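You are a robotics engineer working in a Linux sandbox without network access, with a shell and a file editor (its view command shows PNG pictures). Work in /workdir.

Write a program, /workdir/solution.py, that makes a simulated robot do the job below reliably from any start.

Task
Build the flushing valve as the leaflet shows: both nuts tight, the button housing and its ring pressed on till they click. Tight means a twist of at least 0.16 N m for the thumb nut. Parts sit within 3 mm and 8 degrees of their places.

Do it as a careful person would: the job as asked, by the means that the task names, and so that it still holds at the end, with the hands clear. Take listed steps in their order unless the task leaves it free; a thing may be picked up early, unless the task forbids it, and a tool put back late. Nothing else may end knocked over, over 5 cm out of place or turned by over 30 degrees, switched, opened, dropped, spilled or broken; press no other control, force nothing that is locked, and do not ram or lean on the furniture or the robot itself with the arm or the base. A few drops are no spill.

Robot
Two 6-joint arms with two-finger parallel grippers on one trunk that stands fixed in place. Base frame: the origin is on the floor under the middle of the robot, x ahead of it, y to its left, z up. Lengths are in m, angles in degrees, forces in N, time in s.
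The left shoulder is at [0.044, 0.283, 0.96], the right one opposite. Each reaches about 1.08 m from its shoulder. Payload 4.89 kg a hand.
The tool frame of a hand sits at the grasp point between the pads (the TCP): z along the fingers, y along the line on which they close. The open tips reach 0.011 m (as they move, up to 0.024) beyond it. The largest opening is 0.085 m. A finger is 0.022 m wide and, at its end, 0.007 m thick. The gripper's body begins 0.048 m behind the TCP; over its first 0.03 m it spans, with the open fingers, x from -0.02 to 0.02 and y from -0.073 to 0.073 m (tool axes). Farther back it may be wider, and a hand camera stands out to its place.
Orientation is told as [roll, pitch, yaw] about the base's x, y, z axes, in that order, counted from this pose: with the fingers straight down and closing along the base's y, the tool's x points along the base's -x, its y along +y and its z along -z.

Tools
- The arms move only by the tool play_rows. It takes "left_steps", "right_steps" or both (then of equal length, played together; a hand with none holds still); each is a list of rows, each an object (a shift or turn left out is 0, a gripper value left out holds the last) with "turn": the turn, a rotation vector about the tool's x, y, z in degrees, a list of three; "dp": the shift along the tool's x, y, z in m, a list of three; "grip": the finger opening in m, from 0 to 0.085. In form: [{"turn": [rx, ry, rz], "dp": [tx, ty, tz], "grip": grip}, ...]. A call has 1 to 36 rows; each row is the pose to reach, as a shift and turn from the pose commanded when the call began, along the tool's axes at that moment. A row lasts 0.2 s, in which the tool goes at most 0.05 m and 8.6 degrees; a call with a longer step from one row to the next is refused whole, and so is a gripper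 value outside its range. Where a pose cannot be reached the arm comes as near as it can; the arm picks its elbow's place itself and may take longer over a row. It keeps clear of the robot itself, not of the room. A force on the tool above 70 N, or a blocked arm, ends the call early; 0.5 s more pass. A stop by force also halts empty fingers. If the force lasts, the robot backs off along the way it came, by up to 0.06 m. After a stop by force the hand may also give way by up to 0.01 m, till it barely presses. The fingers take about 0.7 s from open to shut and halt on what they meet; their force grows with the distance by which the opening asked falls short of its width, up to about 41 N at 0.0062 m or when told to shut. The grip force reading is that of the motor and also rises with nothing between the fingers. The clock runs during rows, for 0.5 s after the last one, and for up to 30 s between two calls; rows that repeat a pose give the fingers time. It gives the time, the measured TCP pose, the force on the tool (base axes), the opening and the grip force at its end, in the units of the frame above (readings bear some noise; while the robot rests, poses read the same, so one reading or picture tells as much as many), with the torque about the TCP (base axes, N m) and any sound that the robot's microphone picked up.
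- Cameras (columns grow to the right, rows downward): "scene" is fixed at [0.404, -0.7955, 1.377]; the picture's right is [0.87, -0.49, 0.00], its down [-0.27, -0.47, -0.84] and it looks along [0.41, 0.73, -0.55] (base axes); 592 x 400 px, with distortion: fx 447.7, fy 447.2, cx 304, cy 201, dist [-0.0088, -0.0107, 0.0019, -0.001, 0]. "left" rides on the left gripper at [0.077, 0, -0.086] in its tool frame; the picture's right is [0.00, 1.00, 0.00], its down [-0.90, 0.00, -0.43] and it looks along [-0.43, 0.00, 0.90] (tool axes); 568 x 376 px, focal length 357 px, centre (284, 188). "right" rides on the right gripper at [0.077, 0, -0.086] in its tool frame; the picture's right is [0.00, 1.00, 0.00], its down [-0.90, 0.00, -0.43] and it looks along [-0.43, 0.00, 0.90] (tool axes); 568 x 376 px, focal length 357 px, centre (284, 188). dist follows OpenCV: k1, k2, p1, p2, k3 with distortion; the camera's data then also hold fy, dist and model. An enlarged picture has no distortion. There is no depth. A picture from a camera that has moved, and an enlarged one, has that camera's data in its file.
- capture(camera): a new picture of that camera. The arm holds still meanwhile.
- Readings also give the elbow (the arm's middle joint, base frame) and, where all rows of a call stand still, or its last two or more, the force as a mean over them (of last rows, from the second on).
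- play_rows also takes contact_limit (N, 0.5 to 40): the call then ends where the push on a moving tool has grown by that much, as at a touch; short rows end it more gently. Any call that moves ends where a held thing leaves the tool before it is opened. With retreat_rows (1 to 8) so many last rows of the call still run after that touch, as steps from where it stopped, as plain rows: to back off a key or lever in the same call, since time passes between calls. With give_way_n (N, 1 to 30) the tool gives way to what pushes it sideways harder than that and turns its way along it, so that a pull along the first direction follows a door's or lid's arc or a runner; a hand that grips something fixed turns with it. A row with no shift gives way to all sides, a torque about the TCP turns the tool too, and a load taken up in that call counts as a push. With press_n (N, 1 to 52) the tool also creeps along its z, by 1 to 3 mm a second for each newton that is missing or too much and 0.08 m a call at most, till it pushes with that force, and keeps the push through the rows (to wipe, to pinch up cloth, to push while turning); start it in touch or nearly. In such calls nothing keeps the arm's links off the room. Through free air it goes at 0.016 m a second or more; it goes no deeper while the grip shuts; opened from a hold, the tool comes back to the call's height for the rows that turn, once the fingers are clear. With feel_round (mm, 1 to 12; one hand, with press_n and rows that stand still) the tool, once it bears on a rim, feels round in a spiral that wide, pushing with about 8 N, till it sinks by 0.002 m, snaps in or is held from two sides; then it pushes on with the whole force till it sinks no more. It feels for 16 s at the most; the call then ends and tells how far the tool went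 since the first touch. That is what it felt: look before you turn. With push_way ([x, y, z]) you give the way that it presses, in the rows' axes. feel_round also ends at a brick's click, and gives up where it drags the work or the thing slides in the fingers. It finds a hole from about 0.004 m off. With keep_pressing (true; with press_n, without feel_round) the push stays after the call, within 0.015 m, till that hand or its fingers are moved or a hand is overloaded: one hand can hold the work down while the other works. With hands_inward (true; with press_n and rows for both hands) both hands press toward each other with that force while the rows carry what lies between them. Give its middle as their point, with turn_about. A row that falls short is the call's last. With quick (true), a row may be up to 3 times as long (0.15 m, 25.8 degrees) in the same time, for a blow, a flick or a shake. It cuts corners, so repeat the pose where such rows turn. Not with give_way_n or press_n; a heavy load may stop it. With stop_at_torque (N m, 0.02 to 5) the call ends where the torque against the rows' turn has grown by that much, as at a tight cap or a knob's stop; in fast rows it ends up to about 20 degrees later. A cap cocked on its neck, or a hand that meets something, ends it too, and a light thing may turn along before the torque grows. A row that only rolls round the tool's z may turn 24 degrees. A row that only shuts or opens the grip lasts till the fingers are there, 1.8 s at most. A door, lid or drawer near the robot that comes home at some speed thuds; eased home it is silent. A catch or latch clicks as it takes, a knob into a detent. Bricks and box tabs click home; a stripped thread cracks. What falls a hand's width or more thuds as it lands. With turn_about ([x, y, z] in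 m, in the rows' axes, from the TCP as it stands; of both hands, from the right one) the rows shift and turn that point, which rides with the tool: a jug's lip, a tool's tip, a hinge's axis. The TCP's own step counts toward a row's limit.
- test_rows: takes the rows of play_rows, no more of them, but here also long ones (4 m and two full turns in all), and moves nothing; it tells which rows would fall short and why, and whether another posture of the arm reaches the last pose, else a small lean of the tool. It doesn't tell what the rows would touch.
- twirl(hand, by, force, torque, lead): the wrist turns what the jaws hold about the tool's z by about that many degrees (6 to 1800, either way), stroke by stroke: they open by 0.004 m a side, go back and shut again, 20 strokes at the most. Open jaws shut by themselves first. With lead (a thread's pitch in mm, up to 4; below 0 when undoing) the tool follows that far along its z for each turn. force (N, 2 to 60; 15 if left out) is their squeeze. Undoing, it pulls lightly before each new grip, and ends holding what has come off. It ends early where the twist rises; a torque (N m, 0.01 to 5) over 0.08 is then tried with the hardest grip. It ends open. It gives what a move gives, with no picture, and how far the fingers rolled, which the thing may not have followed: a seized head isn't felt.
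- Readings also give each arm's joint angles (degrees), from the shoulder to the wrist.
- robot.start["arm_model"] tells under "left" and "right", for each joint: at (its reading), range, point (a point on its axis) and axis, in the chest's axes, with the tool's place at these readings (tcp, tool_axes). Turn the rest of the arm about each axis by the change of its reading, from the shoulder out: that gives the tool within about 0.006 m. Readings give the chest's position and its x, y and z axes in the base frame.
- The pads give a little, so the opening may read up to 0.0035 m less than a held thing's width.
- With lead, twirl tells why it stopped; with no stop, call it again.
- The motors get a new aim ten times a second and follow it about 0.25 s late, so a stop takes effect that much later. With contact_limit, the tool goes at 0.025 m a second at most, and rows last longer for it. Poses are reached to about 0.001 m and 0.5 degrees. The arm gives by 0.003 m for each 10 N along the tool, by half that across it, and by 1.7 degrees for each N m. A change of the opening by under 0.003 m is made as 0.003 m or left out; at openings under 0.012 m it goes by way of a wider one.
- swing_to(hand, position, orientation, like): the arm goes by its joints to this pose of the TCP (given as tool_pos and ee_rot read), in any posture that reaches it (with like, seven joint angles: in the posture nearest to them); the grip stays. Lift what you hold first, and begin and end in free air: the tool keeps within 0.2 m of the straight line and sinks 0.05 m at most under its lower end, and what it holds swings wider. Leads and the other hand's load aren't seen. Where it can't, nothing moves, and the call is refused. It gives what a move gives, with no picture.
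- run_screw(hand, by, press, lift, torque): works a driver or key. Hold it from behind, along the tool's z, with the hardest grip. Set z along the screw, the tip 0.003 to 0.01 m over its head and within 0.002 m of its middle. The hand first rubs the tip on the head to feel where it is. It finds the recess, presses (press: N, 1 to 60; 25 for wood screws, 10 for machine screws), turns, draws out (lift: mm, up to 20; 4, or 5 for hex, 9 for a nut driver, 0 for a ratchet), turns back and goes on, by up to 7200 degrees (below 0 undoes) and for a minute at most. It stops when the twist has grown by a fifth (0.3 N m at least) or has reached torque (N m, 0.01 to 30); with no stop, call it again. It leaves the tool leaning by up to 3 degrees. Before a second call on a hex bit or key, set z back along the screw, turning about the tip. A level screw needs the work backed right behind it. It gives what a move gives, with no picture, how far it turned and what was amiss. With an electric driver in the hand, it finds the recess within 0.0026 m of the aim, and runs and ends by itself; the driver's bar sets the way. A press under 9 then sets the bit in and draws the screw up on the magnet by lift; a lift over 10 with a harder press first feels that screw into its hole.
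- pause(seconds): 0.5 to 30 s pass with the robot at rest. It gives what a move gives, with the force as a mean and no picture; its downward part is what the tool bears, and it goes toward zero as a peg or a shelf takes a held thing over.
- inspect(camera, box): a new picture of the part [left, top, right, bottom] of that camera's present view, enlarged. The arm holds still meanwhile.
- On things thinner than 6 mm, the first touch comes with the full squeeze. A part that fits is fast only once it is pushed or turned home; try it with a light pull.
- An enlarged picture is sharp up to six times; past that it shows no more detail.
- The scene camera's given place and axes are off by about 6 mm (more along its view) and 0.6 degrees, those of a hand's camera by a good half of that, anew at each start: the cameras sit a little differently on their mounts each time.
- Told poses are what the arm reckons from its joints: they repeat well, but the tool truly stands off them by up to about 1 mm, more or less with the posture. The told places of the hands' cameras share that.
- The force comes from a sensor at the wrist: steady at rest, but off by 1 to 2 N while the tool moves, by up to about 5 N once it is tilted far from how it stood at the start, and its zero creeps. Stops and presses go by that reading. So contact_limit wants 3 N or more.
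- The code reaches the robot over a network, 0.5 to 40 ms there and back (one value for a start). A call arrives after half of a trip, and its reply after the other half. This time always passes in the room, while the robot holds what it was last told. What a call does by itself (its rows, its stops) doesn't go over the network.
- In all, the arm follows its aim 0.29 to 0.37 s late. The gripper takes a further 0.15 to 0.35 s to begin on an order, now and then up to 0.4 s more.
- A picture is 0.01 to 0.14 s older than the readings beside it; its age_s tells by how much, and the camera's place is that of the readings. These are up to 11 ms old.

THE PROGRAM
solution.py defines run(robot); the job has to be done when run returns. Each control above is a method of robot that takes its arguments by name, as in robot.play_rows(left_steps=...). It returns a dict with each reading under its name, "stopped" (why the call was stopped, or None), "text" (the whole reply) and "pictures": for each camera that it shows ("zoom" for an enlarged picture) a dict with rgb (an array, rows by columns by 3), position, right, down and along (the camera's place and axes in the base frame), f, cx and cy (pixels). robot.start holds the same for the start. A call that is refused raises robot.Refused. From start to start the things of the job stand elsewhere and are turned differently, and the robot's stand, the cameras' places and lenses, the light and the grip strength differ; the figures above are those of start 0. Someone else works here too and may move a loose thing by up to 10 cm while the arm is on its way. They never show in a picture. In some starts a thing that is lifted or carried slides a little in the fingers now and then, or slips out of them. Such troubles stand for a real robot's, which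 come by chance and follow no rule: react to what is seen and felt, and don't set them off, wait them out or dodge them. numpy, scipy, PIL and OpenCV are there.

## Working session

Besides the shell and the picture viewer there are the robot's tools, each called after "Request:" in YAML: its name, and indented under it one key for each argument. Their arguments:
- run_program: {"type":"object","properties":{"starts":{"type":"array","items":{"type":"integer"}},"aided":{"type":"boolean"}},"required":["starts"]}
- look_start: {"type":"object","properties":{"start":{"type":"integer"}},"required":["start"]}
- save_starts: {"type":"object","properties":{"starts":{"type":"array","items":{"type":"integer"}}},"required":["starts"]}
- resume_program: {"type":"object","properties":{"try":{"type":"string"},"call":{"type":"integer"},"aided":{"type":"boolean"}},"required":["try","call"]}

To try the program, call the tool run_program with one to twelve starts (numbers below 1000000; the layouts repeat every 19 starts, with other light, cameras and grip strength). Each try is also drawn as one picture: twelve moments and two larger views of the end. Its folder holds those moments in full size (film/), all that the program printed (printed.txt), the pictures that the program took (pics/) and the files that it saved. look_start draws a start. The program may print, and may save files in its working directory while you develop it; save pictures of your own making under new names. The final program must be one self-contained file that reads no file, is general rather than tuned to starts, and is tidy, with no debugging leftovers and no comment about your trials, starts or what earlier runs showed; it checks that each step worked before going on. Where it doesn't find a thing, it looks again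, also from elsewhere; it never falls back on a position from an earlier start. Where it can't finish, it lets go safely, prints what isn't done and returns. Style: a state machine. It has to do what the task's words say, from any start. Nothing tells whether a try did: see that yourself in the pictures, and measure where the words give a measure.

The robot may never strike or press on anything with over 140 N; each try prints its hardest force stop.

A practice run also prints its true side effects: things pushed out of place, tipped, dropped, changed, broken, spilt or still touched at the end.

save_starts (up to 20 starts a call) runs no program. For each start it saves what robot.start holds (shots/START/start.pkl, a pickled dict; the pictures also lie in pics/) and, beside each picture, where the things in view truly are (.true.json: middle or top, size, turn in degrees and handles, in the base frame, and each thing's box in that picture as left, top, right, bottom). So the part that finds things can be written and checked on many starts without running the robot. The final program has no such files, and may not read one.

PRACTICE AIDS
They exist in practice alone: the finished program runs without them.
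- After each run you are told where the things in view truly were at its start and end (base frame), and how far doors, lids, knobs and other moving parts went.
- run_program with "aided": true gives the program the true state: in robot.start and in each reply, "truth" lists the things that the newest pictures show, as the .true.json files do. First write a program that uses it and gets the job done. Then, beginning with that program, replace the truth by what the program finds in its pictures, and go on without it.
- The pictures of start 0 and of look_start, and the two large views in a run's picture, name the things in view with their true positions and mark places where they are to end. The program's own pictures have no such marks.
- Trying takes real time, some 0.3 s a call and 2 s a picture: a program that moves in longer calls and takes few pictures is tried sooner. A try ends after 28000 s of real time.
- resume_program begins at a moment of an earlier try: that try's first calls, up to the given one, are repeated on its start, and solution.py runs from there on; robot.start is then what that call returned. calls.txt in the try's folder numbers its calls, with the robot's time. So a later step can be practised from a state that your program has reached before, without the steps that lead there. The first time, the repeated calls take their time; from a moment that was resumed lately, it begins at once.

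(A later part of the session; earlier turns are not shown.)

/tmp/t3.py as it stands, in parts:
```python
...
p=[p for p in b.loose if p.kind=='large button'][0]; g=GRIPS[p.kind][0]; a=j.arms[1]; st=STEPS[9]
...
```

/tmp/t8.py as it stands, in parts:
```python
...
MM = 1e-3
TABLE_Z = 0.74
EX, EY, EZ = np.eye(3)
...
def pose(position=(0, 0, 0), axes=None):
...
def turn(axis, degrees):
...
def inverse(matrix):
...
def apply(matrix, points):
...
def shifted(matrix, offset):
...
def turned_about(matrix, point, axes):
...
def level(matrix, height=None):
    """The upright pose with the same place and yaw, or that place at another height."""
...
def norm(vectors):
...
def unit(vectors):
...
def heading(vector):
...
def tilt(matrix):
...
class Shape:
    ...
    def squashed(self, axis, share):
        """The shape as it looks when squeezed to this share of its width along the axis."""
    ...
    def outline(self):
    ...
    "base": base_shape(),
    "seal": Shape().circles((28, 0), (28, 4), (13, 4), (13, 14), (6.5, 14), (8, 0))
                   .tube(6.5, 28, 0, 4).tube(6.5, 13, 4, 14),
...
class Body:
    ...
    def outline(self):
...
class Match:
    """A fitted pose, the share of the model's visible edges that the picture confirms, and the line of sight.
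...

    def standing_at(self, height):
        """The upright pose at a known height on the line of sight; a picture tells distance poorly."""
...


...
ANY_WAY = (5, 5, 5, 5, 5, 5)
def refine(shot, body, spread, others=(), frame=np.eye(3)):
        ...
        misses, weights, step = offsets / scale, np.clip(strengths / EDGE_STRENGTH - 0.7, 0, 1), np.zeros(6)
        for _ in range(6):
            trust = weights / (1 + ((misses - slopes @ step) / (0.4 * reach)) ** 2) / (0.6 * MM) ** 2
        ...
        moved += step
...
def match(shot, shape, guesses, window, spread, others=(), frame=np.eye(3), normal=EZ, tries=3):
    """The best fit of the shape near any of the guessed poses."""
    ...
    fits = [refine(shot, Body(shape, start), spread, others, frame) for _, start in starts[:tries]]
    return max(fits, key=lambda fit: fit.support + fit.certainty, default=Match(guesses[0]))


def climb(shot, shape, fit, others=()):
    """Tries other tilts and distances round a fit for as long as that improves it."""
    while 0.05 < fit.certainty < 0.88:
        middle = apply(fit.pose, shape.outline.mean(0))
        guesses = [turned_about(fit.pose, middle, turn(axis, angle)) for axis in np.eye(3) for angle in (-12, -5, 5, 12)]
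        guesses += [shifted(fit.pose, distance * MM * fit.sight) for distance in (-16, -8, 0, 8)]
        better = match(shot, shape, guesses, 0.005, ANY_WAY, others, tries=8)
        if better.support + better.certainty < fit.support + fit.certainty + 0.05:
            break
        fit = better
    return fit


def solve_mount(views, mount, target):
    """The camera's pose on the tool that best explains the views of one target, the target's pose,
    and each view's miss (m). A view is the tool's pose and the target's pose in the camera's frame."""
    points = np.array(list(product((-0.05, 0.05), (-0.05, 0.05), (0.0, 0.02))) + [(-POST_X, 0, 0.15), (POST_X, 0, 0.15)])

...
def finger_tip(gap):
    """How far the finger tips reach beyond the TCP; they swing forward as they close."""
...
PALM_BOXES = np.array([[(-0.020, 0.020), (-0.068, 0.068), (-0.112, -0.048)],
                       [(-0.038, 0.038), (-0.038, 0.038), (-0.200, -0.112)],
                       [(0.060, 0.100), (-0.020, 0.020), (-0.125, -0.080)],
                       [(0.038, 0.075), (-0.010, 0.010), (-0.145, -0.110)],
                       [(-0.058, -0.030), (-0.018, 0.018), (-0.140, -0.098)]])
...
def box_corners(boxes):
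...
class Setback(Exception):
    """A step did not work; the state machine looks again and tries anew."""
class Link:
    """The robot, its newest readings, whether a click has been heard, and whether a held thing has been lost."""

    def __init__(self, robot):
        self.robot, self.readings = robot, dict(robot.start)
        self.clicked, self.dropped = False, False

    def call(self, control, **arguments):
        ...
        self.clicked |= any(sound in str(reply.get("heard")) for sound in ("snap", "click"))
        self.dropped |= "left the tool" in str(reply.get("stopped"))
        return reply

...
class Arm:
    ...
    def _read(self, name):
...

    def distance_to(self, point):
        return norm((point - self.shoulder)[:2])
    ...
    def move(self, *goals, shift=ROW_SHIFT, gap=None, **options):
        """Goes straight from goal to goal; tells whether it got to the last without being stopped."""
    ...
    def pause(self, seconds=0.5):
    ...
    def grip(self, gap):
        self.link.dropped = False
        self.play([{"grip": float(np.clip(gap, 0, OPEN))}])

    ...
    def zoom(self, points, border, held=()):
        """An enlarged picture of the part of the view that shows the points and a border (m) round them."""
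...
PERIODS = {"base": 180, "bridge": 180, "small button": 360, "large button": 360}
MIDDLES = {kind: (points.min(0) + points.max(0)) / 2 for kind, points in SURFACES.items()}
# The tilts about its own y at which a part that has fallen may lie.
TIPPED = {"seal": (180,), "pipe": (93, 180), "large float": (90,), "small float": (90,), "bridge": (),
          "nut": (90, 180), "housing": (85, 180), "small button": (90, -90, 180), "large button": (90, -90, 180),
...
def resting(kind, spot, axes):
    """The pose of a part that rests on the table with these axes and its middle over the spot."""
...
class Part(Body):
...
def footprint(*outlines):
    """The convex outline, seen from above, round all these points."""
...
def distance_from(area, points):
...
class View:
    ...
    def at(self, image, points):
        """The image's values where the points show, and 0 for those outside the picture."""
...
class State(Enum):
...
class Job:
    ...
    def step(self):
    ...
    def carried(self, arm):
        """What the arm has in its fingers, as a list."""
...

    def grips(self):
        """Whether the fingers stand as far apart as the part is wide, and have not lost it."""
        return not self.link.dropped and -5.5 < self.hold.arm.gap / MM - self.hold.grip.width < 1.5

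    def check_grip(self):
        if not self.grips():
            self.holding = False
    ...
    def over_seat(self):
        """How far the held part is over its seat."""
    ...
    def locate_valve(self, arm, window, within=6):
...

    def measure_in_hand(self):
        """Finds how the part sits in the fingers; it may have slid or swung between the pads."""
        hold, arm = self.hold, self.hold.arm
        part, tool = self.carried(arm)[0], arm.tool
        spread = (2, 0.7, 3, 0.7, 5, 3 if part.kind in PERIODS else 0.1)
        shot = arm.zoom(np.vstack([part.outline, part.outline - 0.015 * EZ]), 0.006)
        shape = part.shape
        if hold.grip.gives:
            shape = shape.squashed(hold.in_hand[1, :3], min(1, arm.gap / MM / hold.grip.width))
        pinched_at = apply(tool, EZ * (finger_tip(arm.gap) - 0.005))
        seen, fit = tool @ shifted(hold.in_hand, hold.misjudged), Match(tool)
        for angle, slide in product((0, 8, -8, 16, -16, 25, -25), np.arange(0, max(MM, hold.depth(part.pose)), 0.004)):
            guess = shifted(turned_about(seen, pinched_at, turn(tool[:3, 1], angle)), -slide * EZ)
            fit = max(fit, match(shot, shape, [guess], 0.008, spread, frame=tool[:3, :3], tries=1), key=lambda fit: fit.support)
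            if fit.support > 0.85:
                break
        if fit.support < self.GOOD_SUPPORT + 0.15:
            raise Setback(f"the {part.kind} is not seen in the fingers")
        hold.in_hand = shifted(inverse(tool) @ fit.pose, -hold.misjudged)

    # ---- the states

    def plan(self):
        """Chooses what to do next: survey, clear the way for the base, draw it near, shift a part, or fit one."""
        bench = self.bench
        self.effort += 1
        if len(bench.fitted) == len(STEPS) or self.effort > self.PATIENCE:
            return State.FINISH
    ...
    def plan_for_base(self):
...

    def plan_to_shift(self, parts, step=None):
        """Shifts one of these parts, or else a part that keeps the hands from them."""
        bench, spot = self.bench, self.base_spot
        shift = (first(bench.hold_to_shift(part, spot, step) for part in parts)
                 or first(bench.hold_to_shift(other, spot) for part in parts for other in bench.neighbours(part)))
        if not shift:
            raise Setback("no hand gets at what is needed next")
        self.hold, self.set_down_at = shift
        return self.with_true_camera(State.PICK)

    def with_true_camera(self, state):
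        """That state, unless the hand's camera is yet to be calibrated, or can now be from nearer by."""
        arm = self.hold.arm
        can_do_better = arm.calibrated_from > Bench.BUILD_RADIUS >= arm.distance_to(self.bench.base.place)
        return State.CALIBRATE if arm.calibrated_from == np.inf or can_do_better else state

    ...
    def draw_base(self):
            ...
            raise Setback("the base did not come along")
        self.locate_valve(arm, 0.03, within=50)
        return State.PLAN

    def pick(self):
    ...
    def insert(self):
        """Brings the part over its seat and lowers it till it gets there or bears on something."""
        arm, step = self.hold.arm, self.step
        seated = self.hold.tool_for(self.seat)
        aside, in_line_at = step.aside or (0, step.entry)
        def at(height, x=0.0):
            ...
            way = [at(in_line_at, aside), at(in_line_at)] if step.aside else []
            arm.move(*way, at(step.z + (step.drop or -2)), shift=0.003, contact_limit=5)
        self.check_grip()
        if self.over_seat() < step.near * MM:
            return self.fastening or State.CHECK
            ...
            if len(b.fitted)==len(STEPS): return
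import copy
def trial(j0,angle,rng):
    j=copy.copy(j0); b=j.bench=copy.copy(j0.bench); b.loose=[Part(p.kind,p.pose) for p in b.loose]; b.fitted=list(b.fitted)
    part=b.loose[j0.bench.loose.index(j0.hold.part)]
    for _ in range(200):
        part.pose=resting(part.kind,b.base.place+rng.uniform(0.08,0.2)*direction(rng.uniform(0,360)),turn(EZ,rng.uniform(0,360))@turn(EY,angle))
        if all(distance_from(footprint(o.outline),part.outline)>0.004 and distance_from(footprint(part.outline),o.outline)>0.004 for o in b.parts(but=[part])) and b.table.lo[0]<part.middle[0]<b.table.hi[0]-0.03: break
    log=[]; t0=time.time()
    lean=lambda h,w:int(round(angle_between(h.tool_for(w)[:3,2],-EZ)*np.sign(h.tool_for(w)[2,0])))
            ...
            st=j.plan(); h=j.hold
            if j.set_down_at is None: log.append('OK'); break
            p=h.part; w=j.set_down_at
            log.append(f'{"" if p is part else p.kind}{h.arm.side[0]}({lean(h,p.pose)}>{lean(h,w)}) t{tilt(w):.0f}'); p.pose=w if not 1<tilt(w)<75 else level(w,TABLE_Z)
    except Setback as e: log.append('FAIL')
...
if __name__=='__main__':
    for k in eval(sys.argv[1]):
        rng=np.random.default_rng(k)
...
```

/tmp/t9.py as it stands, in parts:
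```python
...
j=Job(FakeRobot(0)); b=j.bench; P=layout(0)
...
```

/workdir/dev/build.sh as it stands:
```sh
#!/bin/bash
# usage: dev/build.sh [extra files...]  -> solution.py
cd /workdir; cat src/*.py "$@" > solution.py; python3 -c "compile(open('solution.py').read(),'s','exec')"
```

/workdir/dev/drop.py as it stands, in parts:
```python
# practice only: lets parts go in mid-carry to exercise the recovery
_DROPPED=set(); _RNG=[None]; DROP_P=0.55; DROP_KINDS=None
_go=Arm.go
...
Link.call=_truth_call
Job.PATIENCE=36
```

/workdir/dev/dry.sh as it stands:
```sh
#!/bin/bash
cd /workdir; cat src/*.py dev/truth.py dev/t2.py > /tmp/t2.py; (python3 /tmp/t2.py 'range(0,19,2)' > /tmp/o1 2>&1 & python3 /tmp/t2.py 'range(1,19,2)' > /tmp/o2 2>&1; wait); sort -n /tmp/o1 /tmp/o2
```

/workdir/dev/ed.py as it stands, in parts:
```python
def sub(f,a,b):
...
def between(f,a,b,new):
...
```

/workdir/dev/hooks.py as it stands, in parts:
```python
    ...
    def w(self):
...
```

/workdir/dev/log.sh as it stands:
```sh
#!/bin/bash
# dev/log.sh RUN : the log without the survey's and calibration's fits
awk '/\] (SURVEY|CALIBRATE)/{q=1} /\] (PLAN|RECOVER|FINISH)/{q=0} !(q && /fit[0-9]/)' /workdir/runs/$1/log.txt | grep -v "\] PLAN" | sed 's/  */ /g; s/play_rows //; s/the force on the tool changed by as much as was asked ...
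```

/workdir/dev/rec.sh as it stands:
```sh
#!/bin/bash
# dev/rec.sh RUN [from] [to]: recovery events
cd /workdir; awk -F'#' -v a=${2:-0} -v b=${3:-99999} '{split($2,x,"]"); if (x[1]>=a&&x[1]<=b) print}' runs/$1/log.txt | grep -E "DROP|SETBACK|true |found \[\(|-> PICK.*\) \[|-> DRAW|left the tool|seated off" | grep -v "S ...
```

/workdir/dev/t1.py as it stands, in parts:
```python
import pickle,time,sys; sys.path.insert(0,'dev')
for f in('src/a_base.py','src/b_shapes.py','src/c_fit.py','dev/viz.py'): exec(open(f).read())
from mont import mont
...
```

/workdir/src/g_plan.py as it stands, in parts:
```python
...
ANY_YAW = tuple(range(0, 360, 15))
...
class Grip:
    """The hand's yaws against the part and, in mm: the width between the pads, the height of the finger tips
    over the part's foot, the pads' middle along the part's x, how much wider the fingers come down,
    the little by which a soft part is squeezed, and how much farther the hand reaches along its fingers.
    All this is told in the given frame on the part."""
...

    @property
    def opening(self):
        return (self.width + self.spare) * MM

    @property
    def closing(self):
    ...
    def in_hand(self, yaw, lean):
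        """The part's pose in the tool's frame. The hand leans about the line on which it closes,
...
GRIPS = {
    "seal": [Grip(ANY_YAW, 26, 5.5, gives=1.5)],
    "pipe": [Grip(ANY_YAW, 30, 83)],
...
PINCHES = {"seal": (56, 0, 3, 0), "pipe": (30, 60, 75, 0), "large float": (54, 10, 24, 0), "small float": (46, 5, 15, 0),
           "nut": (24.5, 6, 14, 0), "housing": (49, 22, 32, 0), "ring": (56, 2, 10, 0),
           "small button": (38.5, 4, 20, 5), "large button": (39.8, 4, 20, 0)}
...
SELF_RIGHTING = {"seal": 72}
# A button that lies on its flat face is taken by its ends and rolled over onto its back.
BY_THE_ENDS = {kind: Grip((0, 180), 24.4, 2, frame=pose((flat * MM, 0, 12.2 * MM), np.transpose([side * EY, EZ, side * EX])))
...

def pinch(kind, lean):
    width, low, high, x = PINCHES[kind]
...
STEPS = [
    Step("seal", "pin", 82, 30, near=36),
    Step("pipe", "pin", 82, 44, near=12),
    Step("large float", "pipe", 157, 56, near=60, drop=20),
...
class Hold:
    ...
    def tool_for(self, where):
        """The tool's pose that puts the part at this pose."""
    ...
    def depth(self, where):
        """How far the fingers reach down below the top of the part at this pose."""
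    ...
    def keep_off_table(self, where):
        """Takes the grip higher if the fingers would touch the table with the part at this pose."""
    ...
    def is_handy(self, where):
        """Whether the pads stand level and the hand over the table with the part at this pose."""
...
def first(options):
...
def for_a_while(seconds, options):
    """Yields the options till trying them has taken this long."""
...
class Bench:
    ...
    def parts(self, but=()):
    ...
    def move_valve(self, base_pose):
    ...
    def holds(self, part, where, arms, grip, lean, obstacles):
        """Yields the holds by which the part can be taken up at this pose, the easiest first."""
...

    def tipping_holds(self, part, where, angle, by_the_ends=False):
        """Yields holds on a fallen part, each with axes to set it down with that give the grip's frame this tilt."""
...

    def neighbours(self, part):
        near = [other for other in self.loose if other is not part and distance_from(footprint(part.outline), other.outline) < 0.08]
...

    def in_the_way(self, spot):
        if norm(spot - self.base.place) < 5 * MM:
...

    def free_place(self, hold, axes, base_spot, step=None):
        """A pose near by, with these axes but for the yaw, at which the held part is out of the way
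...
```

```bash
cd /workdir && cat > /tmp/e.py <<'E'
from ed import *
sub('b_shapes.py','(13, 14), (6.5, 14), (8, 0))','(13, 14), (6.5, 14), (6.5, 0))')
sub('g_plan.py','Grip(ANY_YAW, 26, 5.5, gives=1.5)','Grip(ANY_YAW, 26, 5.5, gives=5)')
sub('g_plan.py','the little by which a soft part is squeezed','by how much a soft part is squeezed at most')
sub('c_fit.py','''    return max(fits, key=lambda fit: fit.support + fit.certainty, default=Match(guesses[0]))
''','''    return max(fits, key=Match.merit, default=Match(guesses[0]))
''')
sub('c_fit.py','''    def standing_at(self, height):''','''    def merit(self):
        return self.support + self.certainty

    def standing_at(self, height):''')
between('c_fit.py','def climb(','def solve_mount','''def climb(shot, shape, fit, others=()):
    """Tries other tilts and distances round a fit, and the other side up, for as long as that improves it."""
    top = shape.outline[:, 2].max()
    flips = [turned_about(pose(), z * EZ, turn(EX, 180)) for z in (2 * MM, top / 2, top - 2 * MM)]
    while fit.certainty > 0.05:
        middle = apply(fit.pose, shape.outline.mean(0))
        guesses = [turned_about(fit.pose, middle, turn(axis, angle)) for axis in np.eye(3) for angle in (-12, -5, 5, 12)]
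        guesses += [shifted(fit.pose, distance * MM * fit.sight) for distance in (-16, -8, 0, 8)]
        better = max(match(shot, shape, guesses, 0.005, ANY_WAY, others, tries=8),
                     match(shot, shape, [fit.pose @ flip for flip in flips], 0.005, ANY_WAY, others), key=Match.merit)
        if better.merit() < fit.merit() + 0.05:
            break
        fit = better
    return fit


''')
sub('e_arm.py','''    def distance_to(self, point):''','''    @property
    def squeezes(self):
        return self._read("grasp_force") > 2

    def distance_to(self, point):''')
between('h_job.py','    def grips(self):','    def check_grip','''    def grips(self):
        """Whether the fingers press on something as wide as the part."""
        arm = self.hold.arm
        return arm.squeezes and -5.5 - self.hold.grip.gives < arm.gap / MM - self.hold.grip.width < 1.5

''')
sub('e_arm.py','"""The robot, its newest readings, whether a click has been heard, and whether a held thing has been lost."""','"""The robot, its newest readings, and whether a click has been heard."""')
sub('e_arm.py','self.robot, self.readings = robot, dict(robot.start)\n        self.clicked, self.dropped = False, False','self.robot, self.readings, self.clicked = robot, dict(robot.start), False')
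sub('e_arm.py','''        self.dropped |= "left the tool" in str(reply.get("stopped"))
''','')
sub('e_arm.py','''        self.link.dropped = False
''','')
between('h_job.py','    def measure_in_hand(self):','    # ---- the states','''    def measure_in_hand(self):
        """Finds how the part sits in the fingers; it may have slid down or swung between the pads."""
        hold, arm = self.hold, self.hold.arm
        part, tool = self.carried(arm)[0], arm.tool
        shot = arm.zoom(np.vstack([part.outline, part.outline - 0.015 * EZ]), 0.006)
        seen = tool @ shifted(hold.in_hand, hold.misjudged)
        pinched_at = apply(tool, EZ * (finger_tip(arm.gap) - 0.005))

        def best_fit(shape, guesses, tries):
            spread = (2, 0.7, 3, 0.7, 5, 3 if part.kind in PERIODS else 0.1)
            return match(shot, shape, guesses, 0.008, spread, frame=tool[:3, :3], tries=tries)

        shapes = [part.shape.squashed(hold.in_hand[1, :3], min(1, (arm.gap / MM + more) / hold.grip.width))
                  for more in (-0.6, 0, 0.6, 1.2, 1.8)] if hold.grip.gives else [part.shape]
        fit, shape = max(((best_fit(shape, [seen], 1), shape) for shape in shapes), key=lambda pair: pair[0].merit())
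        if fit.support < 0.85:
            angles = np.arange(-25, 25, np.degrees(2.5 * MM / norm(part.outline - pinched_at).max()))
            moved = best_fit(shape, [shifted(turned_about(seen, pinched_at, turn(tool[:3, 1], angle)), -slide * EZ)
                                     for angle in angles for slide in np.arange(0, max(MM, hold.depth(part.pose)), 0.004)], 16)
            fit = moved if moved.merit() > fit.merit() + 0.1 else fit
        if fit.support < self.GOOD_SUPPORT + 0.15:
            raise Setback(f"the {part.kind} is not seen in the fingers")
        # A part does not rise in the fingers: what looks like that is an error of distance.
        rise = max(0, (apply(fit.pose @ inverse(seen), pinched_at) - pinched_at)[2])
        hold.in_hand = shifted(inverse(tool) @ shifted(fit.pose, rise * fit.sight / max(0.5, -fit.sight[2])), -hold.misjudged)

''')
sub('h_job.py','at(step.z + (step.drop or -2))','at(step.entry - 4 if grip.gives else step.z + (step.drop or -2))')
sub('h_job.py','arm, step = self.hold.arm, self.step\n        seated','arm, grip, step = self.hold.arm, self.hold.grip, self.step\n        seated')
sub('h_job.py','''        if self.over_seat() < step.near * MM:''','''        if grip.gives and self.over_seat() < (step.entry - step.z - 1) * MM:
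            # Squeezed, a soft part binds on its guide; eased, it slides down between the fingers.
            arm.grip((grip.width + 0.5) * MM)
            arm.pause(1.5)
            arm.move(at(step.z + 2), shift=0.004, contact_limit=8)
            return State.CHECK
        if self.over_seat() < step.near * MM:''')
sub('g_plan.py','near=36)','near=12)')
# by the ends, for all short parts
between('g_plan.py','# A button that lies on its flat face','def pinch(','''

def by_the_ends(kind, length, under):
    """The grip across both ends of a part that lies with this x (mm) at the bottom."""
    up = np.sign(MIDDLES[kind][0] - under * MM)
    return Grip((0, 180), length, 2, frame=pose(np.array([under, 0, length / 2]) * MM, np.transpose([up * EY, EZ, up * EX])))


END_GRIPS = {kind: by_the_ends(kind, length, under) for kind, length, under in (
    ("large float", 34, 17), ("small float", 20, 13), ("nut", 17, 11), ("housing", 36, 15), ("ring", 15, 18),
    ("small button", 24.4, 4.5), ("large button", 24.4, 3.5))}


def is_on_its_face(kind, where):
    """Whether a button lies on its flat face; it then has to be rolled onto its back before it can be stood up."""
    return kind.endswith("button") and 60 < tilt(where) < 120 and tilt(where @ END_GRIPS[kind].frame) < 150


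''')
between('g_plan.py','    def tipping_holds','    def neighbours','''    def tipping_holds(self, part, where, angle, end_grip=None):
        """Yields holds on a fallen part, each with axes to set it down with that give the grip's frame this tilt."""
        obstacles, frame = self.obstacles(but=[part]), end_grip.frame if end_grip else pose()
        for off, sign in product((10, -10, 0, 20, -20, 5, -5, 35, -35, 50, -50, 65, -65), (1, -1)):
            lean = sign * ((angle + tilt(where @ frame)) / 2 + off)
            for hold in islice(self.holds(part, where, self.arms, end_grip or pinch(part.kind, lean), lean, obstacles), 3):
                axes = frame[:3, :3].T @ turn(hold.in_hand[1, :3], -sign * angle)
                there = resting(part.kind, self.base.place, axes)
                tool = hold.keep_off_table(there).tool_for(there)
                if (hold.is_handy(there) and apply(tool, box_corners(PALM_BOXES))[:, 2].min() > TABLE_Z + 6 * MM
                        and (end_grip or not is_on_its_face(part.kind, there))):
                    yield hold, axes

    def righting_holds(self, part, where):
        """Yields holds that stand a fallen part up, or get it a good way there."""
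        if is_on_its_face(part.kind, where):
            return self.tipping_holds(part, where, min(180, 110 + tilt(where @ END_GRIPS[part.kind].frame)), END_GRIPS[part.kind])
        return self.tipping_holds(part, where, 0 if tilt(where) < 120 else SELF_RIGHTING.get(part.kind, 90))

    def hold_to_shift(self, part, base_spot, step=None):
        """A hold and a pose to which it can shift the part, if there are any. A fallen part is righted on the way,
        or else first brought to where that can be done."""
        ways = [self.standing_holds(part)] * int(tilt(part.pose) <= 30)
        if tilt(part.pose) > 10 and part.kind in PINCHES:
            ways += [self.righting_holds(part, part.pose), self.tipping_holds(part, part.pose, 90 * round(tilt(part.pose) / 90))]
        if part.lies and (grip := END_GRIPS.get(part.kind)):
            ways += [self.tipping_holds(part, part.pose, 180 * round(tilt(part.pose @ grip.frame) / 180), grip)]
        for hold, axes in chain.from_iterable(for_a_while(10, way) for way in ways):
            where = self.free_place(hold, axes, base_spot, step)
            if where is not None:
                return hold, where
        return None

''')
between('g_plan.py','    def in_the_way','    def free_place','''    def is_behind(self, part, spot):
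        """Whether the base draws away from the part on its way to the spot."""
        return unit((spot - self.base.place)[:2]) @ unit((part.middle - self.base.place)[:2]) < -0.4

    def in_the_way(self, spot):
        if norm(spot - self.base.place) < 5 * MM:
            return []
        way = self.base_way(spot)
        return [part for part in self.loose if distance_from(way, part.outline) < 0.02 and not self.is_behind(part, spot)]

    def base_spot(self, away_from=None):
        """The spot within reach, or well away from a given part, where building the valve takes the fewest extra moves."""
        def cost(spot):
            builders, blocking = self.builders(spot, 0.012), self.in_the_way(spot)
            far = [part for part in self.loose if part not in blocking
                   and all(arm.distance_to(part.place) > self.PICK_RADIUS for arm in builders)]
            way = norm(spot - self.base.place)
            return len(blocking) + len(far) + (way > 0) + 5 * way

        spots = [spot for spot in self.table.spots(self.base.place, 0.25, margin=0.09) if self.builders(spot, 0.012)]
        spots += [self.base.place] * bool(self.builders(self.base.place, 0.004))
        if away_from:
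            spots = [spot for spot in spots if norm(spot - self.base.place) > 0.08 and self.is_behind(away_from, spot)]
        if not spots:
            raise Setback("the table has no spot for the base within reach")
        return min(spots, key=cost)

''')
between('h_job.py','    def plan_to_shift','    def with_true_camera','''    def plan_to_shift(self, parts, step=None):
        """Shifts one of these parts, or else what keeps the hands from them: the valve or another part."""
        bench, spot = self.bench, self.base_spot
        shift = first(bench.hold_to_shift(part, spot, step) for part in parts)
        if not shift and step and norm((parts[0].middle - bench.base.place)[:2]) < 0.15:
            with suppress(Setback):
                self.base_spot = bench.base_spot(away_from=parts[0])
                return self.plan_for_base()
        shift = shift or first(bench.hold_to_shift(other, spot) for part in parts for other in bench.neighbours(part))
        if not shift:
            raise Setback("no hand gets at what is needed next")
        self.hold, self.set_down_at = shift
        return self.with_true_camera(State.PICK)

''')
sub('h_job.py','''        self.locate_valve(arm, 0.03, within=50)
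        return State.PLAN''','''        self.locate_valve(arm, 0.03, within=50)
        self.surveyed = not self.fallen
        return State.PLAN''')
E
PYTHONPATH=dev python3 /tmp/e.py && sed -i '/job.link.dropped/d' dev/resume.py && python3 - <<'E'
s=open('/workdir/dev/t8.py').read()
s=s.replace("""            if j.set_down_at is None: log.append('OK'); break
""","""            if st is State.DRAW_BASE: b.move_valve(b.drawn(h,b.post_shift(h,j.base_spot))); log.append('DRAG'); continue
            if j.set_down_at is None: log.append('OK'); break
""").replace("p.pose=w if not 1<tilt(w)<75 else level(w,TABLE_Z)","p.pose=settle(p.kind,w)").replace("range(6)","range(9)").replace("b.fitted=list(b.fitted)","b.fitted=[Part(p.kind,p.pose) for p in b.fitted]; b.base=Part('base',b.base.pose); b.loose0=b.loose[:]")
s=s.replace("import copy\n","""import copy
def settle(kind,w):
    if 1<tilt(w)<75: return level(w,TABLE_Z)
    if is_on_its_face(kind,w) and tilt(w@END_GRIPS[kind].frame)>80: return resting(kind,apply(w,MIDDLES[kind])*[1,1,0]+TABLE_Z*EZ,turn(EZ,heading(w[:3,2]))@turn(EY,90)@turn(EZ,180*(kind=='large button')))
    return w
""").replace("rng.uniform(0.08,0.2)","rng.uniform(0.07,RMAX)").replace("    log=[]; t0","    b.loose=[p for p in b.loose if p is part or p.kind!=part.kind]\n    log=[]; t0").replace("for k in eval","RMAX=float(sys.argv[2])\n    for k in eval")
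open('/workdir/dev/t8.py','w').write(s)
E
cat > dev/tip.sh <<'E'
#!/bin/bash
cd /workdir; cat src/*.py dev/truth.py <(sed '/^if __name__/,$d' dev/t2.py) dev/t8.py > /tmp/t8.py; (timeout 550 python3 /tmp/t8.py "$1" $3 > /tmp/o1 2>&1 & timeout 550 python3 /tmp/t8.py "$2" $3 > /tmp/o2 2>&1; wait); cat /tmp/o1 /tmp/o2 | grep -c " OK "; cat /tmp/o1 /tmp/o2 | grep -v " OK " | cut -c1-200; grep -c DRAG /tmp/o1 /tmp/o2; cat /tmp/o1 /tmp/o2 | awk '{print $NF}' | sort -n | tail -3
E
chmod +x dev/tip.sh; dev/tip.sh '[1,4,7]' '[2,9,12]' 0.13
```

```text
110
pipe 180: [9] r(10>10) t180 r(10>10) t180 l(10>10) t180 l(10>10) t180 l(10>10) t180 l(10>10) t180 l(10>10) t180 l(10>10) t180 l(10>10) t180 11s
nut 180: [12] small buttonl(0>0) t0 small buttonl(0>0) t0 small buttonl(0>0) t0 small buttonl(0>0) t0 small buttonl(0>0) t0 small buttonl(0>0) t0 small buttonl(0>0) t0 small buttonl(0>0) t0 small butt
small button -90: [12] FAIL 3s
large button 180: [12] FAIL 2s
/tmp/o1:7
/tmp/o2:5
20s
36s
277s
```

```bash
cd /workdir && cat > /tmp/e.py <<'E'
from ed import *
sub('f_survey.py','"pipe": (93, 180)','"pipe": (93,)')
between('g_plan.py','    def is_behind','    def base_spot','''    def in_the_way(self, spot):
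        """The loose parts that the base would come near on its way to the spot."""
        way, now = self.base_way(spot), footprint(self.base.outline)
        return [part for part in self.loose
                if distance_from(way, part.outline) < min(0.02, distance_from(now, part.outline) - 3 * MM)]

''')
sub('g_plan.py',"spots = [spot for spot in spots if norm(spot - self.base.place) > 0.08 and self.is_behind(away_from, spot)]",
"spots = [spot for spot in spots if norm((spot - away_from.middle)[:2]) > 0.18 and away_from not in self.in_the_way(spot)]")
E
PYTHONPATH=dev python3 /tmp/e.py; sed -i "s/log=\[\]; t0=time.time()/log=[str(np.round(b.base.place[:2],2))+str(np.round((part.middle-b.base.place)[:2],2))]; t0=time.time()/" dev/t8.py; dev/tip.sh '[12,3,5]' '[0,9,16]' 0.13; sort -t' ' -k1 /tmp/o1 /tmp/o2 | awk '$NF+0>30' | cut -c1-220
```

```text
106
pipe 93: [16] [ 0.83 -0.15][0.07 0.1 ] DRAG FAIL 5s
large button 90: [16] [ 0.83 -0.15][-0.03  0.09] FAIL 8s
/tmp/o1:7
/tmp/o2:5
10s
12s
23s
```

```bash
cd /workdir && sed -i 's/b.table.lo\[0\]<part.middle\[0\]<b.table.hi\[0\]-0.03/0.62<part.middle[0]<1.06 and abs(part.middle[1])<0.6/; s/rng.uniform(0.07,RMAX)/rng.uniform(0.07 if RMAX<0.2 else 0.2,RMAX)/' dev/t8.py; dev/tip.sh '[12,3,5]' '[0,9,16]' 0.4; dev/dry.sh | grep -c "SETBACK\|LOOP"
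```

```text
102
pipe 93: [3] [ 0.82 -0.12][0.16 0.25] FAIL 1s
ring 90: [3] [ 0.82 -0.12][0.24 0.14] FAIL 0s
pipe 93: [5] [ 0.86 -0.27][ 0.18 -0.17] ringr(0>0) t0 ringr(0>0) t0 ringr(0>0) t0 ringr(0>0) t0 FAIL 3s
ring 180: [5] [ 0.86 -0.27][0.2  0.05] FAIL 3s
large button 180: [9] [ 0.85 -0.2 ][ 0.18 -0.29] FAIL 0s
small button 90: [16] [ 0.83 -0.15][ 0.21 -0.01] FAIL 0s
/tmp/o1:0
/tmp/o2:0
3s
3s
21s
0
```

```bash
cd /workdir && sed -i 's/^Job.PATIENCE=36/Job.PATIENCE=30; SEED=1/; s/DROP_P=0.55/DROP_P=0.5/' dev/drop.py && dev/build.sh dev/truth.py dev/hooks.py dev/drop.py
```

```text
(no output)
```

Request:
run_program:
  starts: [1,3,5,10,12,15,16,18]
  aided: true

```text
start 1: the program ran to its end; ended at 641 s after 455 calls; force stops 0; side effects: none; picture: runs/027_start1/film.png
truly, at the start (base frame, m): flushing valve base middle [0.811, -0.158, 0.819], turned 103.0 degrees; valve seal middle [0.913, 0.128, 0.747], turned -48.0 degrees; overflow pipe middle [0.649, 0.034, 0.796], turned 62.0 degrees; large float middle [0.779, 0.092, 0.757], turned -138.0 degrees; small float middle [0.898, -0.024, 0.75], turned 41.0 degrees; valve bridge middle [0.908, -0.344, 0.745], turned 143.0 degrees; large button middle [0.929, -0.125, 0.752], turned 41.0 degrees; small button middle [0.643, -0.447, 0.752], turned -37.0 degrees; thumb nut middle [0.803, -0.303, 0.748], turned 67.0 degrees; thumb nut middle [0.76, -0.024, 0.748], turned -74.0 degrees; button housing middle [0.66, -0.556, 0.758], turned -88.0 degrees; button ring middle [0.723, -0.406, 0.747], turned 168.0 degrees
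truly, at the end (base frame, m): flushing valve base middle [0.847, -0.354, 0.819], turned 116.0 degrees; valve seal middle [0.847, -0.353, 0.777], turned -49.0 degrees; large float middle [0.779, 0.092, 0.757], turned -138.0 degrees; small float middle [0.825, 0.005, 0.75], turned 41.0 degrees; valve bridge middle [0.9, -0.536, 0.745], turned 143.0 degrees; large button middle [0.7, -0.001, 0.752], turned 74.0 degrees; small button middle [0.643, -0.447, 0.752], turned -37.0 degrees; thumb nut middle [0.72, -0.295, 0.748], turned 67.0 degrees; thumb nut middle [0.76, -0.024, 0.748], turned -74.0 degrees; button housing middle [0.66, -0.556, 0.758], turned -88.0 degrees; button ring middle [0.723, -0.406, 0.747], turned 168.0 degrees
aim: dropped
survey: not found on the table: pipe
Not done: pipe, large float, small float, bridge, nut, nut, housing, small button, large button, ring

start 3: the program ran to its end; ended at 688 s after 481 calls; force stops 0; side effects: none; picture: runs/027_start3/film.png
truly, at the start (base frame, m): flushing valve base middle [0.822, -0.119, 0.819], turned 113.0 degrees; valve seal middle [0.858, 0.015, 0.747], turned -92.0 degrees; overflow pipe middle [0.95, 0.048, 0.796], turned 100.0 degrees; large float middle [0.855, 0.132, 0.757], turned -138.0 degrees; small float middle [0.692, 0.138, 0.75], turned 162.0 degrees; valve bridge middle [0.972, -0.211, 0.745], turned 81.0 degrees; large button middle [0.685, -0.161, 0.752], turned 10.0 degrees; small button middle [0.977, -0.4, 0.752], turned -128.0 degrees; thumb nut middle [0.787, -0.362, 0.748], turned 140.0 degrees; thumb nut middle [0.653, -0.391, 0.748], turned 6.0 degrees; button housing middle [0.966, -0.087, 0.758], turned -113.0 degrees; button ring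 middle [0.878, -0.391, 0.747], turned -113.0 degrees
truly, at the end (base frame, m): flushing valve base middle [0.752, -0.035, 0.819], turned 126.0 degrees; valve seal middle [0.885, -0.235, 0.747], turned -92.0 degrees; overflow pipe middle [0.9, 0.2, 0.796], turned 100.0 degrees; large float middle [0.855, 0.132, 0.757], turned -138.0 degrees; small float middle [0.692, 0.138, 0.75], turned 162.0 degrees; valve bridge middle [0.766, -0.249, 0.745], turned 81.0 degrees; large button middle [0.685, -0.161, 0.752], turned 10.0 degrees; small button middle [0.931, -0.461, 0.752], turned -127.0 degrees; thumb nut middle [0.787, -0.362, 0.748], turned 140.0 degrees; thumb nut middle [0.653, -0.391, 0.748], turned 6.0 degrees; button housing middle [0.886, -0.115, 0.758], turned -114.0 degrees; button ring middle [0.878, -0.391, 0.747], turned -113.0 degrees
pick: the housing is not where it was
pick: the seal is not in the fingers
pick: the left arm was stopped: stopped in row 1 (left hand): the force on the tool changed by as much as was asked; the commanded pose now lies on the row's line, as far along as the tool got
pick: the right arm was stopped: stopped in row 1 (right hand): the force on the tool changed by as much as was asked; the commanded pose now lies on the row's line, as far along as the tool got
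pick: the seal is not in the fingers
Not done: seal, pipe, large float, small float, bridge, nut, nut, housing, small button, large button, ring

start 5: the program ran to its end; ended at 614 s after 480 calls; force stops 0; side effects: none; picture: runs/027_start5/film.png
truly, at the start (base frame, m): flushing valve base middle [0.905, -0.267, 0.819], turned -99.0 degrees; valve seal middle [0.637, -0.034, 0.747], turned 122.0 degrees; overflow pipe middle [0.729, 0.113, 0.796], turned -155.0 degrees; large float middle [0.922, -0.053, 0.757], turned 0.0 degrees; small float middle [0.681, 0.193, 0.75], turned 172.0 degrees; valve bridge middle [0.755, -0.059, 0.745], turned 84.0 degrees; large button middle [0.711, -0.164, 0.752], turned 96.0 degrees; small button middle [0.669, -0.347, 0.752], turned -71.0 degrees; thumb nut middle [0.825, -0.034, 0.748], turned -144.0 degrees; thumb nut middle [0.737, -0.214, 0.748], turned 97.0 degrees; button housing middle [0.688, -0.469, 0.758], turned -178.0 degrees; button ring middle [0.894, -0.413, 0.747], turned -66.0 degrees
truly, at the end (base frame, m): flushing valve base middle [0.883, -0.25, 0.819], turned -117.0 degrees; valve seal middle [0.637, -0.033, 0.747], turned 122.0 degrees; overflow pipe middle [0.729, 0.113, 0.796], turned -155.0 degrees; large float middle [0.871, -0.085, 0.757], turned 0.0 degrees; small float middle [0.681, 0.193, 0.75], turned 172.0 degrees; valve bridge middle [0.755, -0.059, 0.745], turned 84.0 degrees; large button middle [0.711, -0.164, 0.752], turned 96.0 degrees; small button middle [0.669, -0.347, 0.752], turned -71.0 degrees; thumb nut middle [0.825, -0.034, 0.748], turned -144.0 degrees; thumb nut middle [0.737, -0.214, 0.748], turned 97.0 degrees; button housing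 middle [0.688, -0.469, 0.758], turned -178.0 degrees; button ring middle [0.894, -0.413, 0.747], turned -66.0 degrees
pick: the seal is not in the fingers
pick: the right arm was stopped: stopped in row 1 (right hand): the force on the tool changed by as much as was asked; the commanded pose now lies on the row's line, as far along as the tool got
pick: the seal is not where it was
pick: the seal is not in the fingers
pick: the seal is not where it was
Not done: seal, pipe, large float, small float, bridge, nut, nut, housing, small button, large button, ring

start 10: the program ran to its end; ended at 575 s after 447 calls; force stops 0; side effects: none; picture: runs/027_start10/film.png
truly, at the start (base frame, m): flushing valve base middle [0.71, -0.13, 0.819], turned -134.0 degrees; valve seal middle [0.867, 0.054, 0.747], turned -75.0 degrees; overflow pipe middle [1.007, 0.096, 0.796], turned 30.0 degrees; large float middle [0.714, 0.135, 0.757], turned -176.0 degrees; small float middle [0.889, 0.162, 0.75], turned 140.0 degrees; valve bridge middle [0.876, -0.092, 0.745], turned 10.0 degrees; large button middle [0.677, 0.056, 0.752], turned 22.0 degrees; small button middle [0.912, -0.204, 0.752], turned -81.0 degrees; thumb nut middle [0.862, -0.169, 0.748], turned -97.0 degrees; thumb nut middle [0.729, -0.392, 0.748], turned 93.0 degrees; button housing middle [0.792, -0.456, 0.758], turned 133.0 degrees; button ring middle [0.753, -0.296, 0.747], turned -87.0 degrees
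truly, at the end (base frame, m): flushing valve base middle [0.71, -0.13, 0.819], turned -134.0 degrees; valve seal middle [0.867, 0.054, 0.747], turned -75.0 degrees; overflow pipe middle [0.825, -0.01, 0.796], turned 30.0 degrees; large float middle [0.714, 0.135, 0.757], turned -176.0 degrees; small float middle [0.779, 0.08, 0.75], turned 140.0 degrees; valve bridge middle [0.876, -0.092, 0.745], turned 10.0 degrees; large button middle [0.677, 0.056, 0.752], turned 22.0 degrees; small button middle [0.912, -0.204, 0.752], turned -81.0 degrees; thumb nut middle [0.862, -0.169, 0.748], turned -97.0 degrees; thumb nut middle [0.729, -0.392, 0.748], turned 93.0 degrees; button housing middle [0.792, -0.456, 0.758], turned 133.0 degrees; button ring middle [0.753, -0.296, 0.747], turned -87.0 degrees
pick: the seal is not in the fingers
pick: the seal is not where it was
pick: the right arm was stopped: stopped in row 1 (right hand): the force on the tool changed by as much as was asked; the commanded pose now lies on the row's line, as far along as the tool got
pick: the seal is not where it was
pick: the seal is not where it was
Not done: seal, pipe, large float, small float, bridge, nut, nut, housing, small button, large button, ring

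start 12: the program ran to its end; ended at 1990 s after 1202 calls; force stops 0; side effects: none; picture: runs/027_start12/film.png
truly, at the start (base frame, m): flushing valve base middle [0.71, 0.022, 0.819], turned 4.0 degrees; valve seal middle [0.925, 0.075, 0.747], turned -145.0 degrees; overflow pipe middle [0.841, -0.022, 0.796], turned 118.0 degrees; large float middle [0.811, 0.195, 0.757], turned -95.0 degrees; small float middle [0.677, 0.158, 0.75], turned -37.0 degrees; valve bridge middle [0.994, -0.13, 0.745], turned 88.0 degrees; large button middle [0.782, -0.231, 0.752], turned -45.0 degrees; small button middle [0.937, -0.028, 0.752], turned -27.0 degrees; thumb nut middle [0.721, -0.137, 0.748], turned -160.0 degrees; thumb nut middle [0.73, -0.264, 0.748], turned 176.0 degrees; button housing middle [0.912, -0.381, 0.758], turned -86.0 degrees; button ring middle [0.95, -0.271, 0.747], turned 36.0 degrees
truly, at the end (base frame, m): flushing valve base middle [0.709, 0.024, 0.819], turned 2.0 degrees; valve seal middle [0.709, 0.024, 0.777], turned -88.0 degrees; overflow pipe middle [0.709, 0.024, 0.84], turned 120.0 degrees; large float middle [0.709, 0.024, 0.813], turned -132.0 degrees; small float middle [0.708, 0.023, 0.84], turned 15.0 degrees; valve bridge middle [0.71, 0.024, 0.88], turned 2.0 degrees; large button middle [0.78, -0.238, 0.752], turned -52.0 degrees; small button middle [0.997, -0.018, 0.752], turned -30.0 degrees; thumb nut middle [0.754, 0.025, 0.893], turned 26.0 degrees; thumb nut middle [0.664, 0.022, 0.893], turned 121.0 degrees; button housing middle [0.708, 0.023, 0.903], turned -152.0 degrees; button ring middle [0.95, -0.271, 0.747], turned 36.0 degrees
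pick: the small button is not where it was
aim: dropped
aim: dropped
aim: dropped
aim: dropped
insert: the nut caught on its way in
aim: dropped
press: the housing did not click
press: the housing did not click
press: the housing did not click
press: the housing did not click
press: the housing did not click
Not done: housing, small button, large button, ring

start 15: the program ran to its end; ended at 704 s after 506 calls; force stops 0; side effects: none; picture: runs/027_start15/film.png
truly, at the start (base frame, m): flushing valve base middle [0.845, 0.132, 0.819], turned -88.0 degrees; valve seal middle [0.835, 0.471, 0.747], turned 11.0 degrees; overflow pipe middle [1.025, 0.233, 0.796], turned -150.0 degrees; large float middle [0.912, 0.257, 0.757], turned 177.0 degrees; small float middle [0.931, 0.418, 0.75], turned -82.0 degrees; valve bridge middle [0.998, 0.088, 0.745], turned 26.0 degrees; large button middle [0.664, -0.214, 0.752], turned -23.0 degrees; small button middle [0.692, 0.161, 0.752], turned -18.0 degrees; thumb nut middle [0.706, 0.083, 0.748], turned 178.0 degrees; thumb nut middle [0.788, -0.103, 0.748], turned -110.0 degrees; button housing middle [0.858, -0.071, 0.758], turned 97.0 degrees; button ring middle [0.7, -0.034, 0.747], turned 67.0 degrees
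truly, at the end (base frame, m): flushing valve base middle [0.833, 0.064, 0.819], turned -70.0 degrees; valve seal middle [0.911, 0.09, 0.747], turned -147.0 degrees; overflow pipe middle [0.931, 0.5, 0.796], turned -150.0 degrees; large float middle [0.912, 0.257, 0.757], turned 177.0 degrees; small float middle [0.931, 0.418, 0.75], turned -82.0 degrees; valve bridge middle [0.811, 0.32, 0.745], turned 25.0 degrees; large button middle [0.664, -0.214, 0.752], turned -23.0 degrees; small button middle [0.692, 0.161, 0.752], turned -18.0 degrees; thumb nut middle [0.706, 0.083, 0.748], turned 178.0 degrees; thumb nut middle [0.788, -0.103, 0.748], turned -110.0 degrees; button housing middle [0.814, -0.037, 0.758], turned 95.0 degrees; button ring middle [0.7, -0.034, 0.747], turned 67.0 degrees
aim: the seal is not in the fingers
pick: the left arm was stopped: stopped in row 1 (left hand): the force on the tool changed by as much as was asked; the commanded pose now lies on the row's line, as far along as the tool got
pick: the left arm was stopped: stopped in row 1 (left hand): the force on the tool changed by as much as was asked; the commanded pose now lies on the row's line, as far along as the tool got
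pick: the seal is not where it was
pick: the left arm was stopped: stopped in row 1 (left hand): the force on the tool changed by as much as was asked; the commanded pose now lies on the row's line, as far along as the tool got
Not done: seal, pipe, large float, small float, bridge, nut, nut, housing, small button, large button, ring

start 16: the program ran to its end; ended at 689 s after 500 calls; force stops 0; side effects: none; picture: runs/027_start16/film.png
truly, at the start (base frame, m): flushing valve base middle [0.907, -0.134, 0.819], turned 169.0 degrees; valve seal middle [0.851, -0.003, 0.747], turned -148.0 degrees; overflow pipe middle [0.869, 0.122, 0.796], turned 153.0 degrees; large float middle [0.7, 0.074, 0.757], turned 59.0 degrees; small float middle [0.757, -0.141, 0.75], turned 40.0 degrees; valve bridge middle [0.983, -0.432, 0.745], turned -1.0 degrees; large button middle [0.71, -0.346, 0.752], turned -123.0 degrees; small button middle [0.795, 0.064, 0.752], turned 77.0 degrees; thumb nut middle [0.729, -0.065, 0.748], turned -159.0 degrees; thumb nut middle [0.673, -0.153, 0.748], turned 79.0 degrees; button housing middle [0.858, -0.317, 0.758], turned 163.0 degrees; button ring middle [0.803, -0.51, 0.747], turned 26.0 degrees
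truly, at the end (base frame, m): flushing valve base middle [0.841, -0.174, 0.819], turned 179.0 degrees; valve seal middle [0.851, -0.003, 0.747], turned -149.0 degrees; overflow pipe middle [0.72, 0.155, 0.796], turned 152.0 degrees; large float middle [0.7, 0.074, 0.757], turned 59.0 degrees; small float middle [0.659, -0.085, 0.75], turned 70.0 degrees; valve bridge middle [0.93, -0.43, 0.745], turned -2.0 degrees; large button middle [0.71, -0.346, 0.752], turned -123.0 degrees; small button middle [0.795, 0.064, 0.752], turned 77.0 degrees; thumb nut middle [0.729, -0.065, 0.748], turned -159.0 degrees; thumb nut middle [0.673, -0.153, 0.748], turned 79.0 degrees; button housing middle [0.858, -0.317, 0.758], turned 163.0 degrees; button ring middle [0.803, -0.51, 0.747], turned 26.0 degrees
pick: the seal is not in the fingers
pick: the seal is not where it was
pick: the right arm was stopped: stopped in row 1 (right hand): the force on the tool changed by as much as was asked; the commanded pose now lies on the row's line, as far along as the tool got
pick: the right arm was stopped: stopped in row 1 (right hand): the force on the tool changed by as much as was asked; the commanded pose now lies on the row's line, as far along as the tool got
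Not done: seal, pipe, large float, small float, bridge, nut, nut, housing, small button, large button, ring

start 18: the program ran to its end; ended at 618 s after 450 calls; force stops 0; side effects: none; picture: runs/027_start18/film.png
truly, at the start (base frame, m): flushing valve base middle [0.914, -0.045, 0.819], turned 9.0 degrees; valve seal middle [0.684, 0.057, 0.747], turned 136.0 degrees; overflow pipe middle [0.766, 0.078, 0.796], turned 91.0 degrees; large float middle [0.906, 0.13, 0.757], turned -67.0 degrees; small float middle [0.771, -0.002, 0.75], turned -55.0 degrees; valve bridge middle [0.916, -0.337, 0.745], turned 89.0 degrees; large button middle [0.814, -0.328, 0.752], turned 128.0 degrees; small button middle [0.709, -0.112, 0.752], turned 42.0 degrees; thumb nut middle [0.877, -0.434, 0.748], turned -170.0 degrees; thumb nut middle [0.821, -0.242, 0.748], turned 166.0 degrees; button housing middle [0.69, -0.259, 0.758], turned 69.0 degrees; button ring middle [0.675, -0.438, 0.747], turned -41.0 degrees
truly, at the end (base frame, m): 
aim: dropped
pick: the seal is not where it was
pick: the seal is not in the fingers
pick: the right arm was stopped: stopped in row 1 (right hand): the force on the tool changed by as much as was asked; the commanded pose now lies on the row's line, as far along as the tool got
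pick: the seal is not in the fingers
Not done: seal, pipe, large float, small float, bridge, nut, nut, housing, small button, large button, ring
```

```bash
cd /workdir && cat > dev/l.sh <<'E'
#!/bin/bash
cd /workdir; dev/log.sh $1 260 | awk -F'#' -v a=$2 -v b=$3 '{split($2,x,"]"); if (x[1]>=a&&x[1]<=b) print}' | sed 's/^[^#]*#//' | cut -c1-${4:-170} | grep -v "SURVEY\|base sup\|RECOVER"; echo
E
chmod +x dev/l.sh; grep -h "of 26 " runs/027*/log.txt | awk '{print $(NF-4), $NF}' | tr '\n' ';'; echo; dev/l.sh 027_start10 140 330 200
```

```text
23.2 11.3;23.5 11.4;23.5 11.8;24.4 17.1;24.1 17.0;24.1 17.0;24.1 16.5;21.6 1.6;23.6 12.8;23.6 12.9;23.6 13.4;24.4 17.1;24.4 17.6;24.0 17.8;24.8 19.5;21.6 2.5;21.6 2.3;21.6 2.0;21.3 1.2;23.6 18.1;23.6 17.4;23.2 6.9;23.2 7.2;23.2 7.2;21.2 1.7;21.1 1.9;
147] true seal [867. 54. 747.] z [0.74, 0.754] {'tilt': 0}
187] found [('seal', array([ 704., -131., 791.]), 180)]
187] -> CALIBRATE ('seal', 'right', 116) [ 0.827 -0.229] 2.2s
187] CALIBRATE seal right
218] mount 9 [-1.53 2.95 -0.46] [ 0.29 -0.3 0.42] base [ 709.1 -130.1 740.3] [ 1.1e-03 -2.0e-04 1.0e+00] miss 0.26
218] -> PICK ('seal', 'right', 116) [ 0.827 -0.229] 1.8s
218] PICK seal right
222] fit98 seal sup 0.36 c 0.33 d [-34.8 -17.9 0.1] r [0.7 0.9 0. ] at [ 669.6 -148.8 791. ]
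222] SETBACK the seal is not where it was
273] found [('seal', array([ 704., -128., 790.]), 180)]
273] -> PICK ('seal', 'right', 170) [ 0.825 -0.235] 9.7s
273] PICK seal right
277] fit132 seal sup 0.56 c 0.41 d [12.2 5.5 0. ] r [-0.2 1.5 0. ] at [ 716.4 -122.4 789.9]
279] {'contact_limit': 5} stopped= TOUCH [] F [0.0, 0.0, -0.2] T [-0.03, 0.02, 0.0] z [0.717, -0.1224, 0.8047] gap 0.0744
279] SETBACK the right arm was stopped: stopped in row 1 (right hand): TOUCH 
330] found [('seal', array([ 704., -133., 790.]), 180)]
330] -> PICK ('seal', 'right', 116) [ 0.827 -0.229] 2.3s
330] PICK seal right
```

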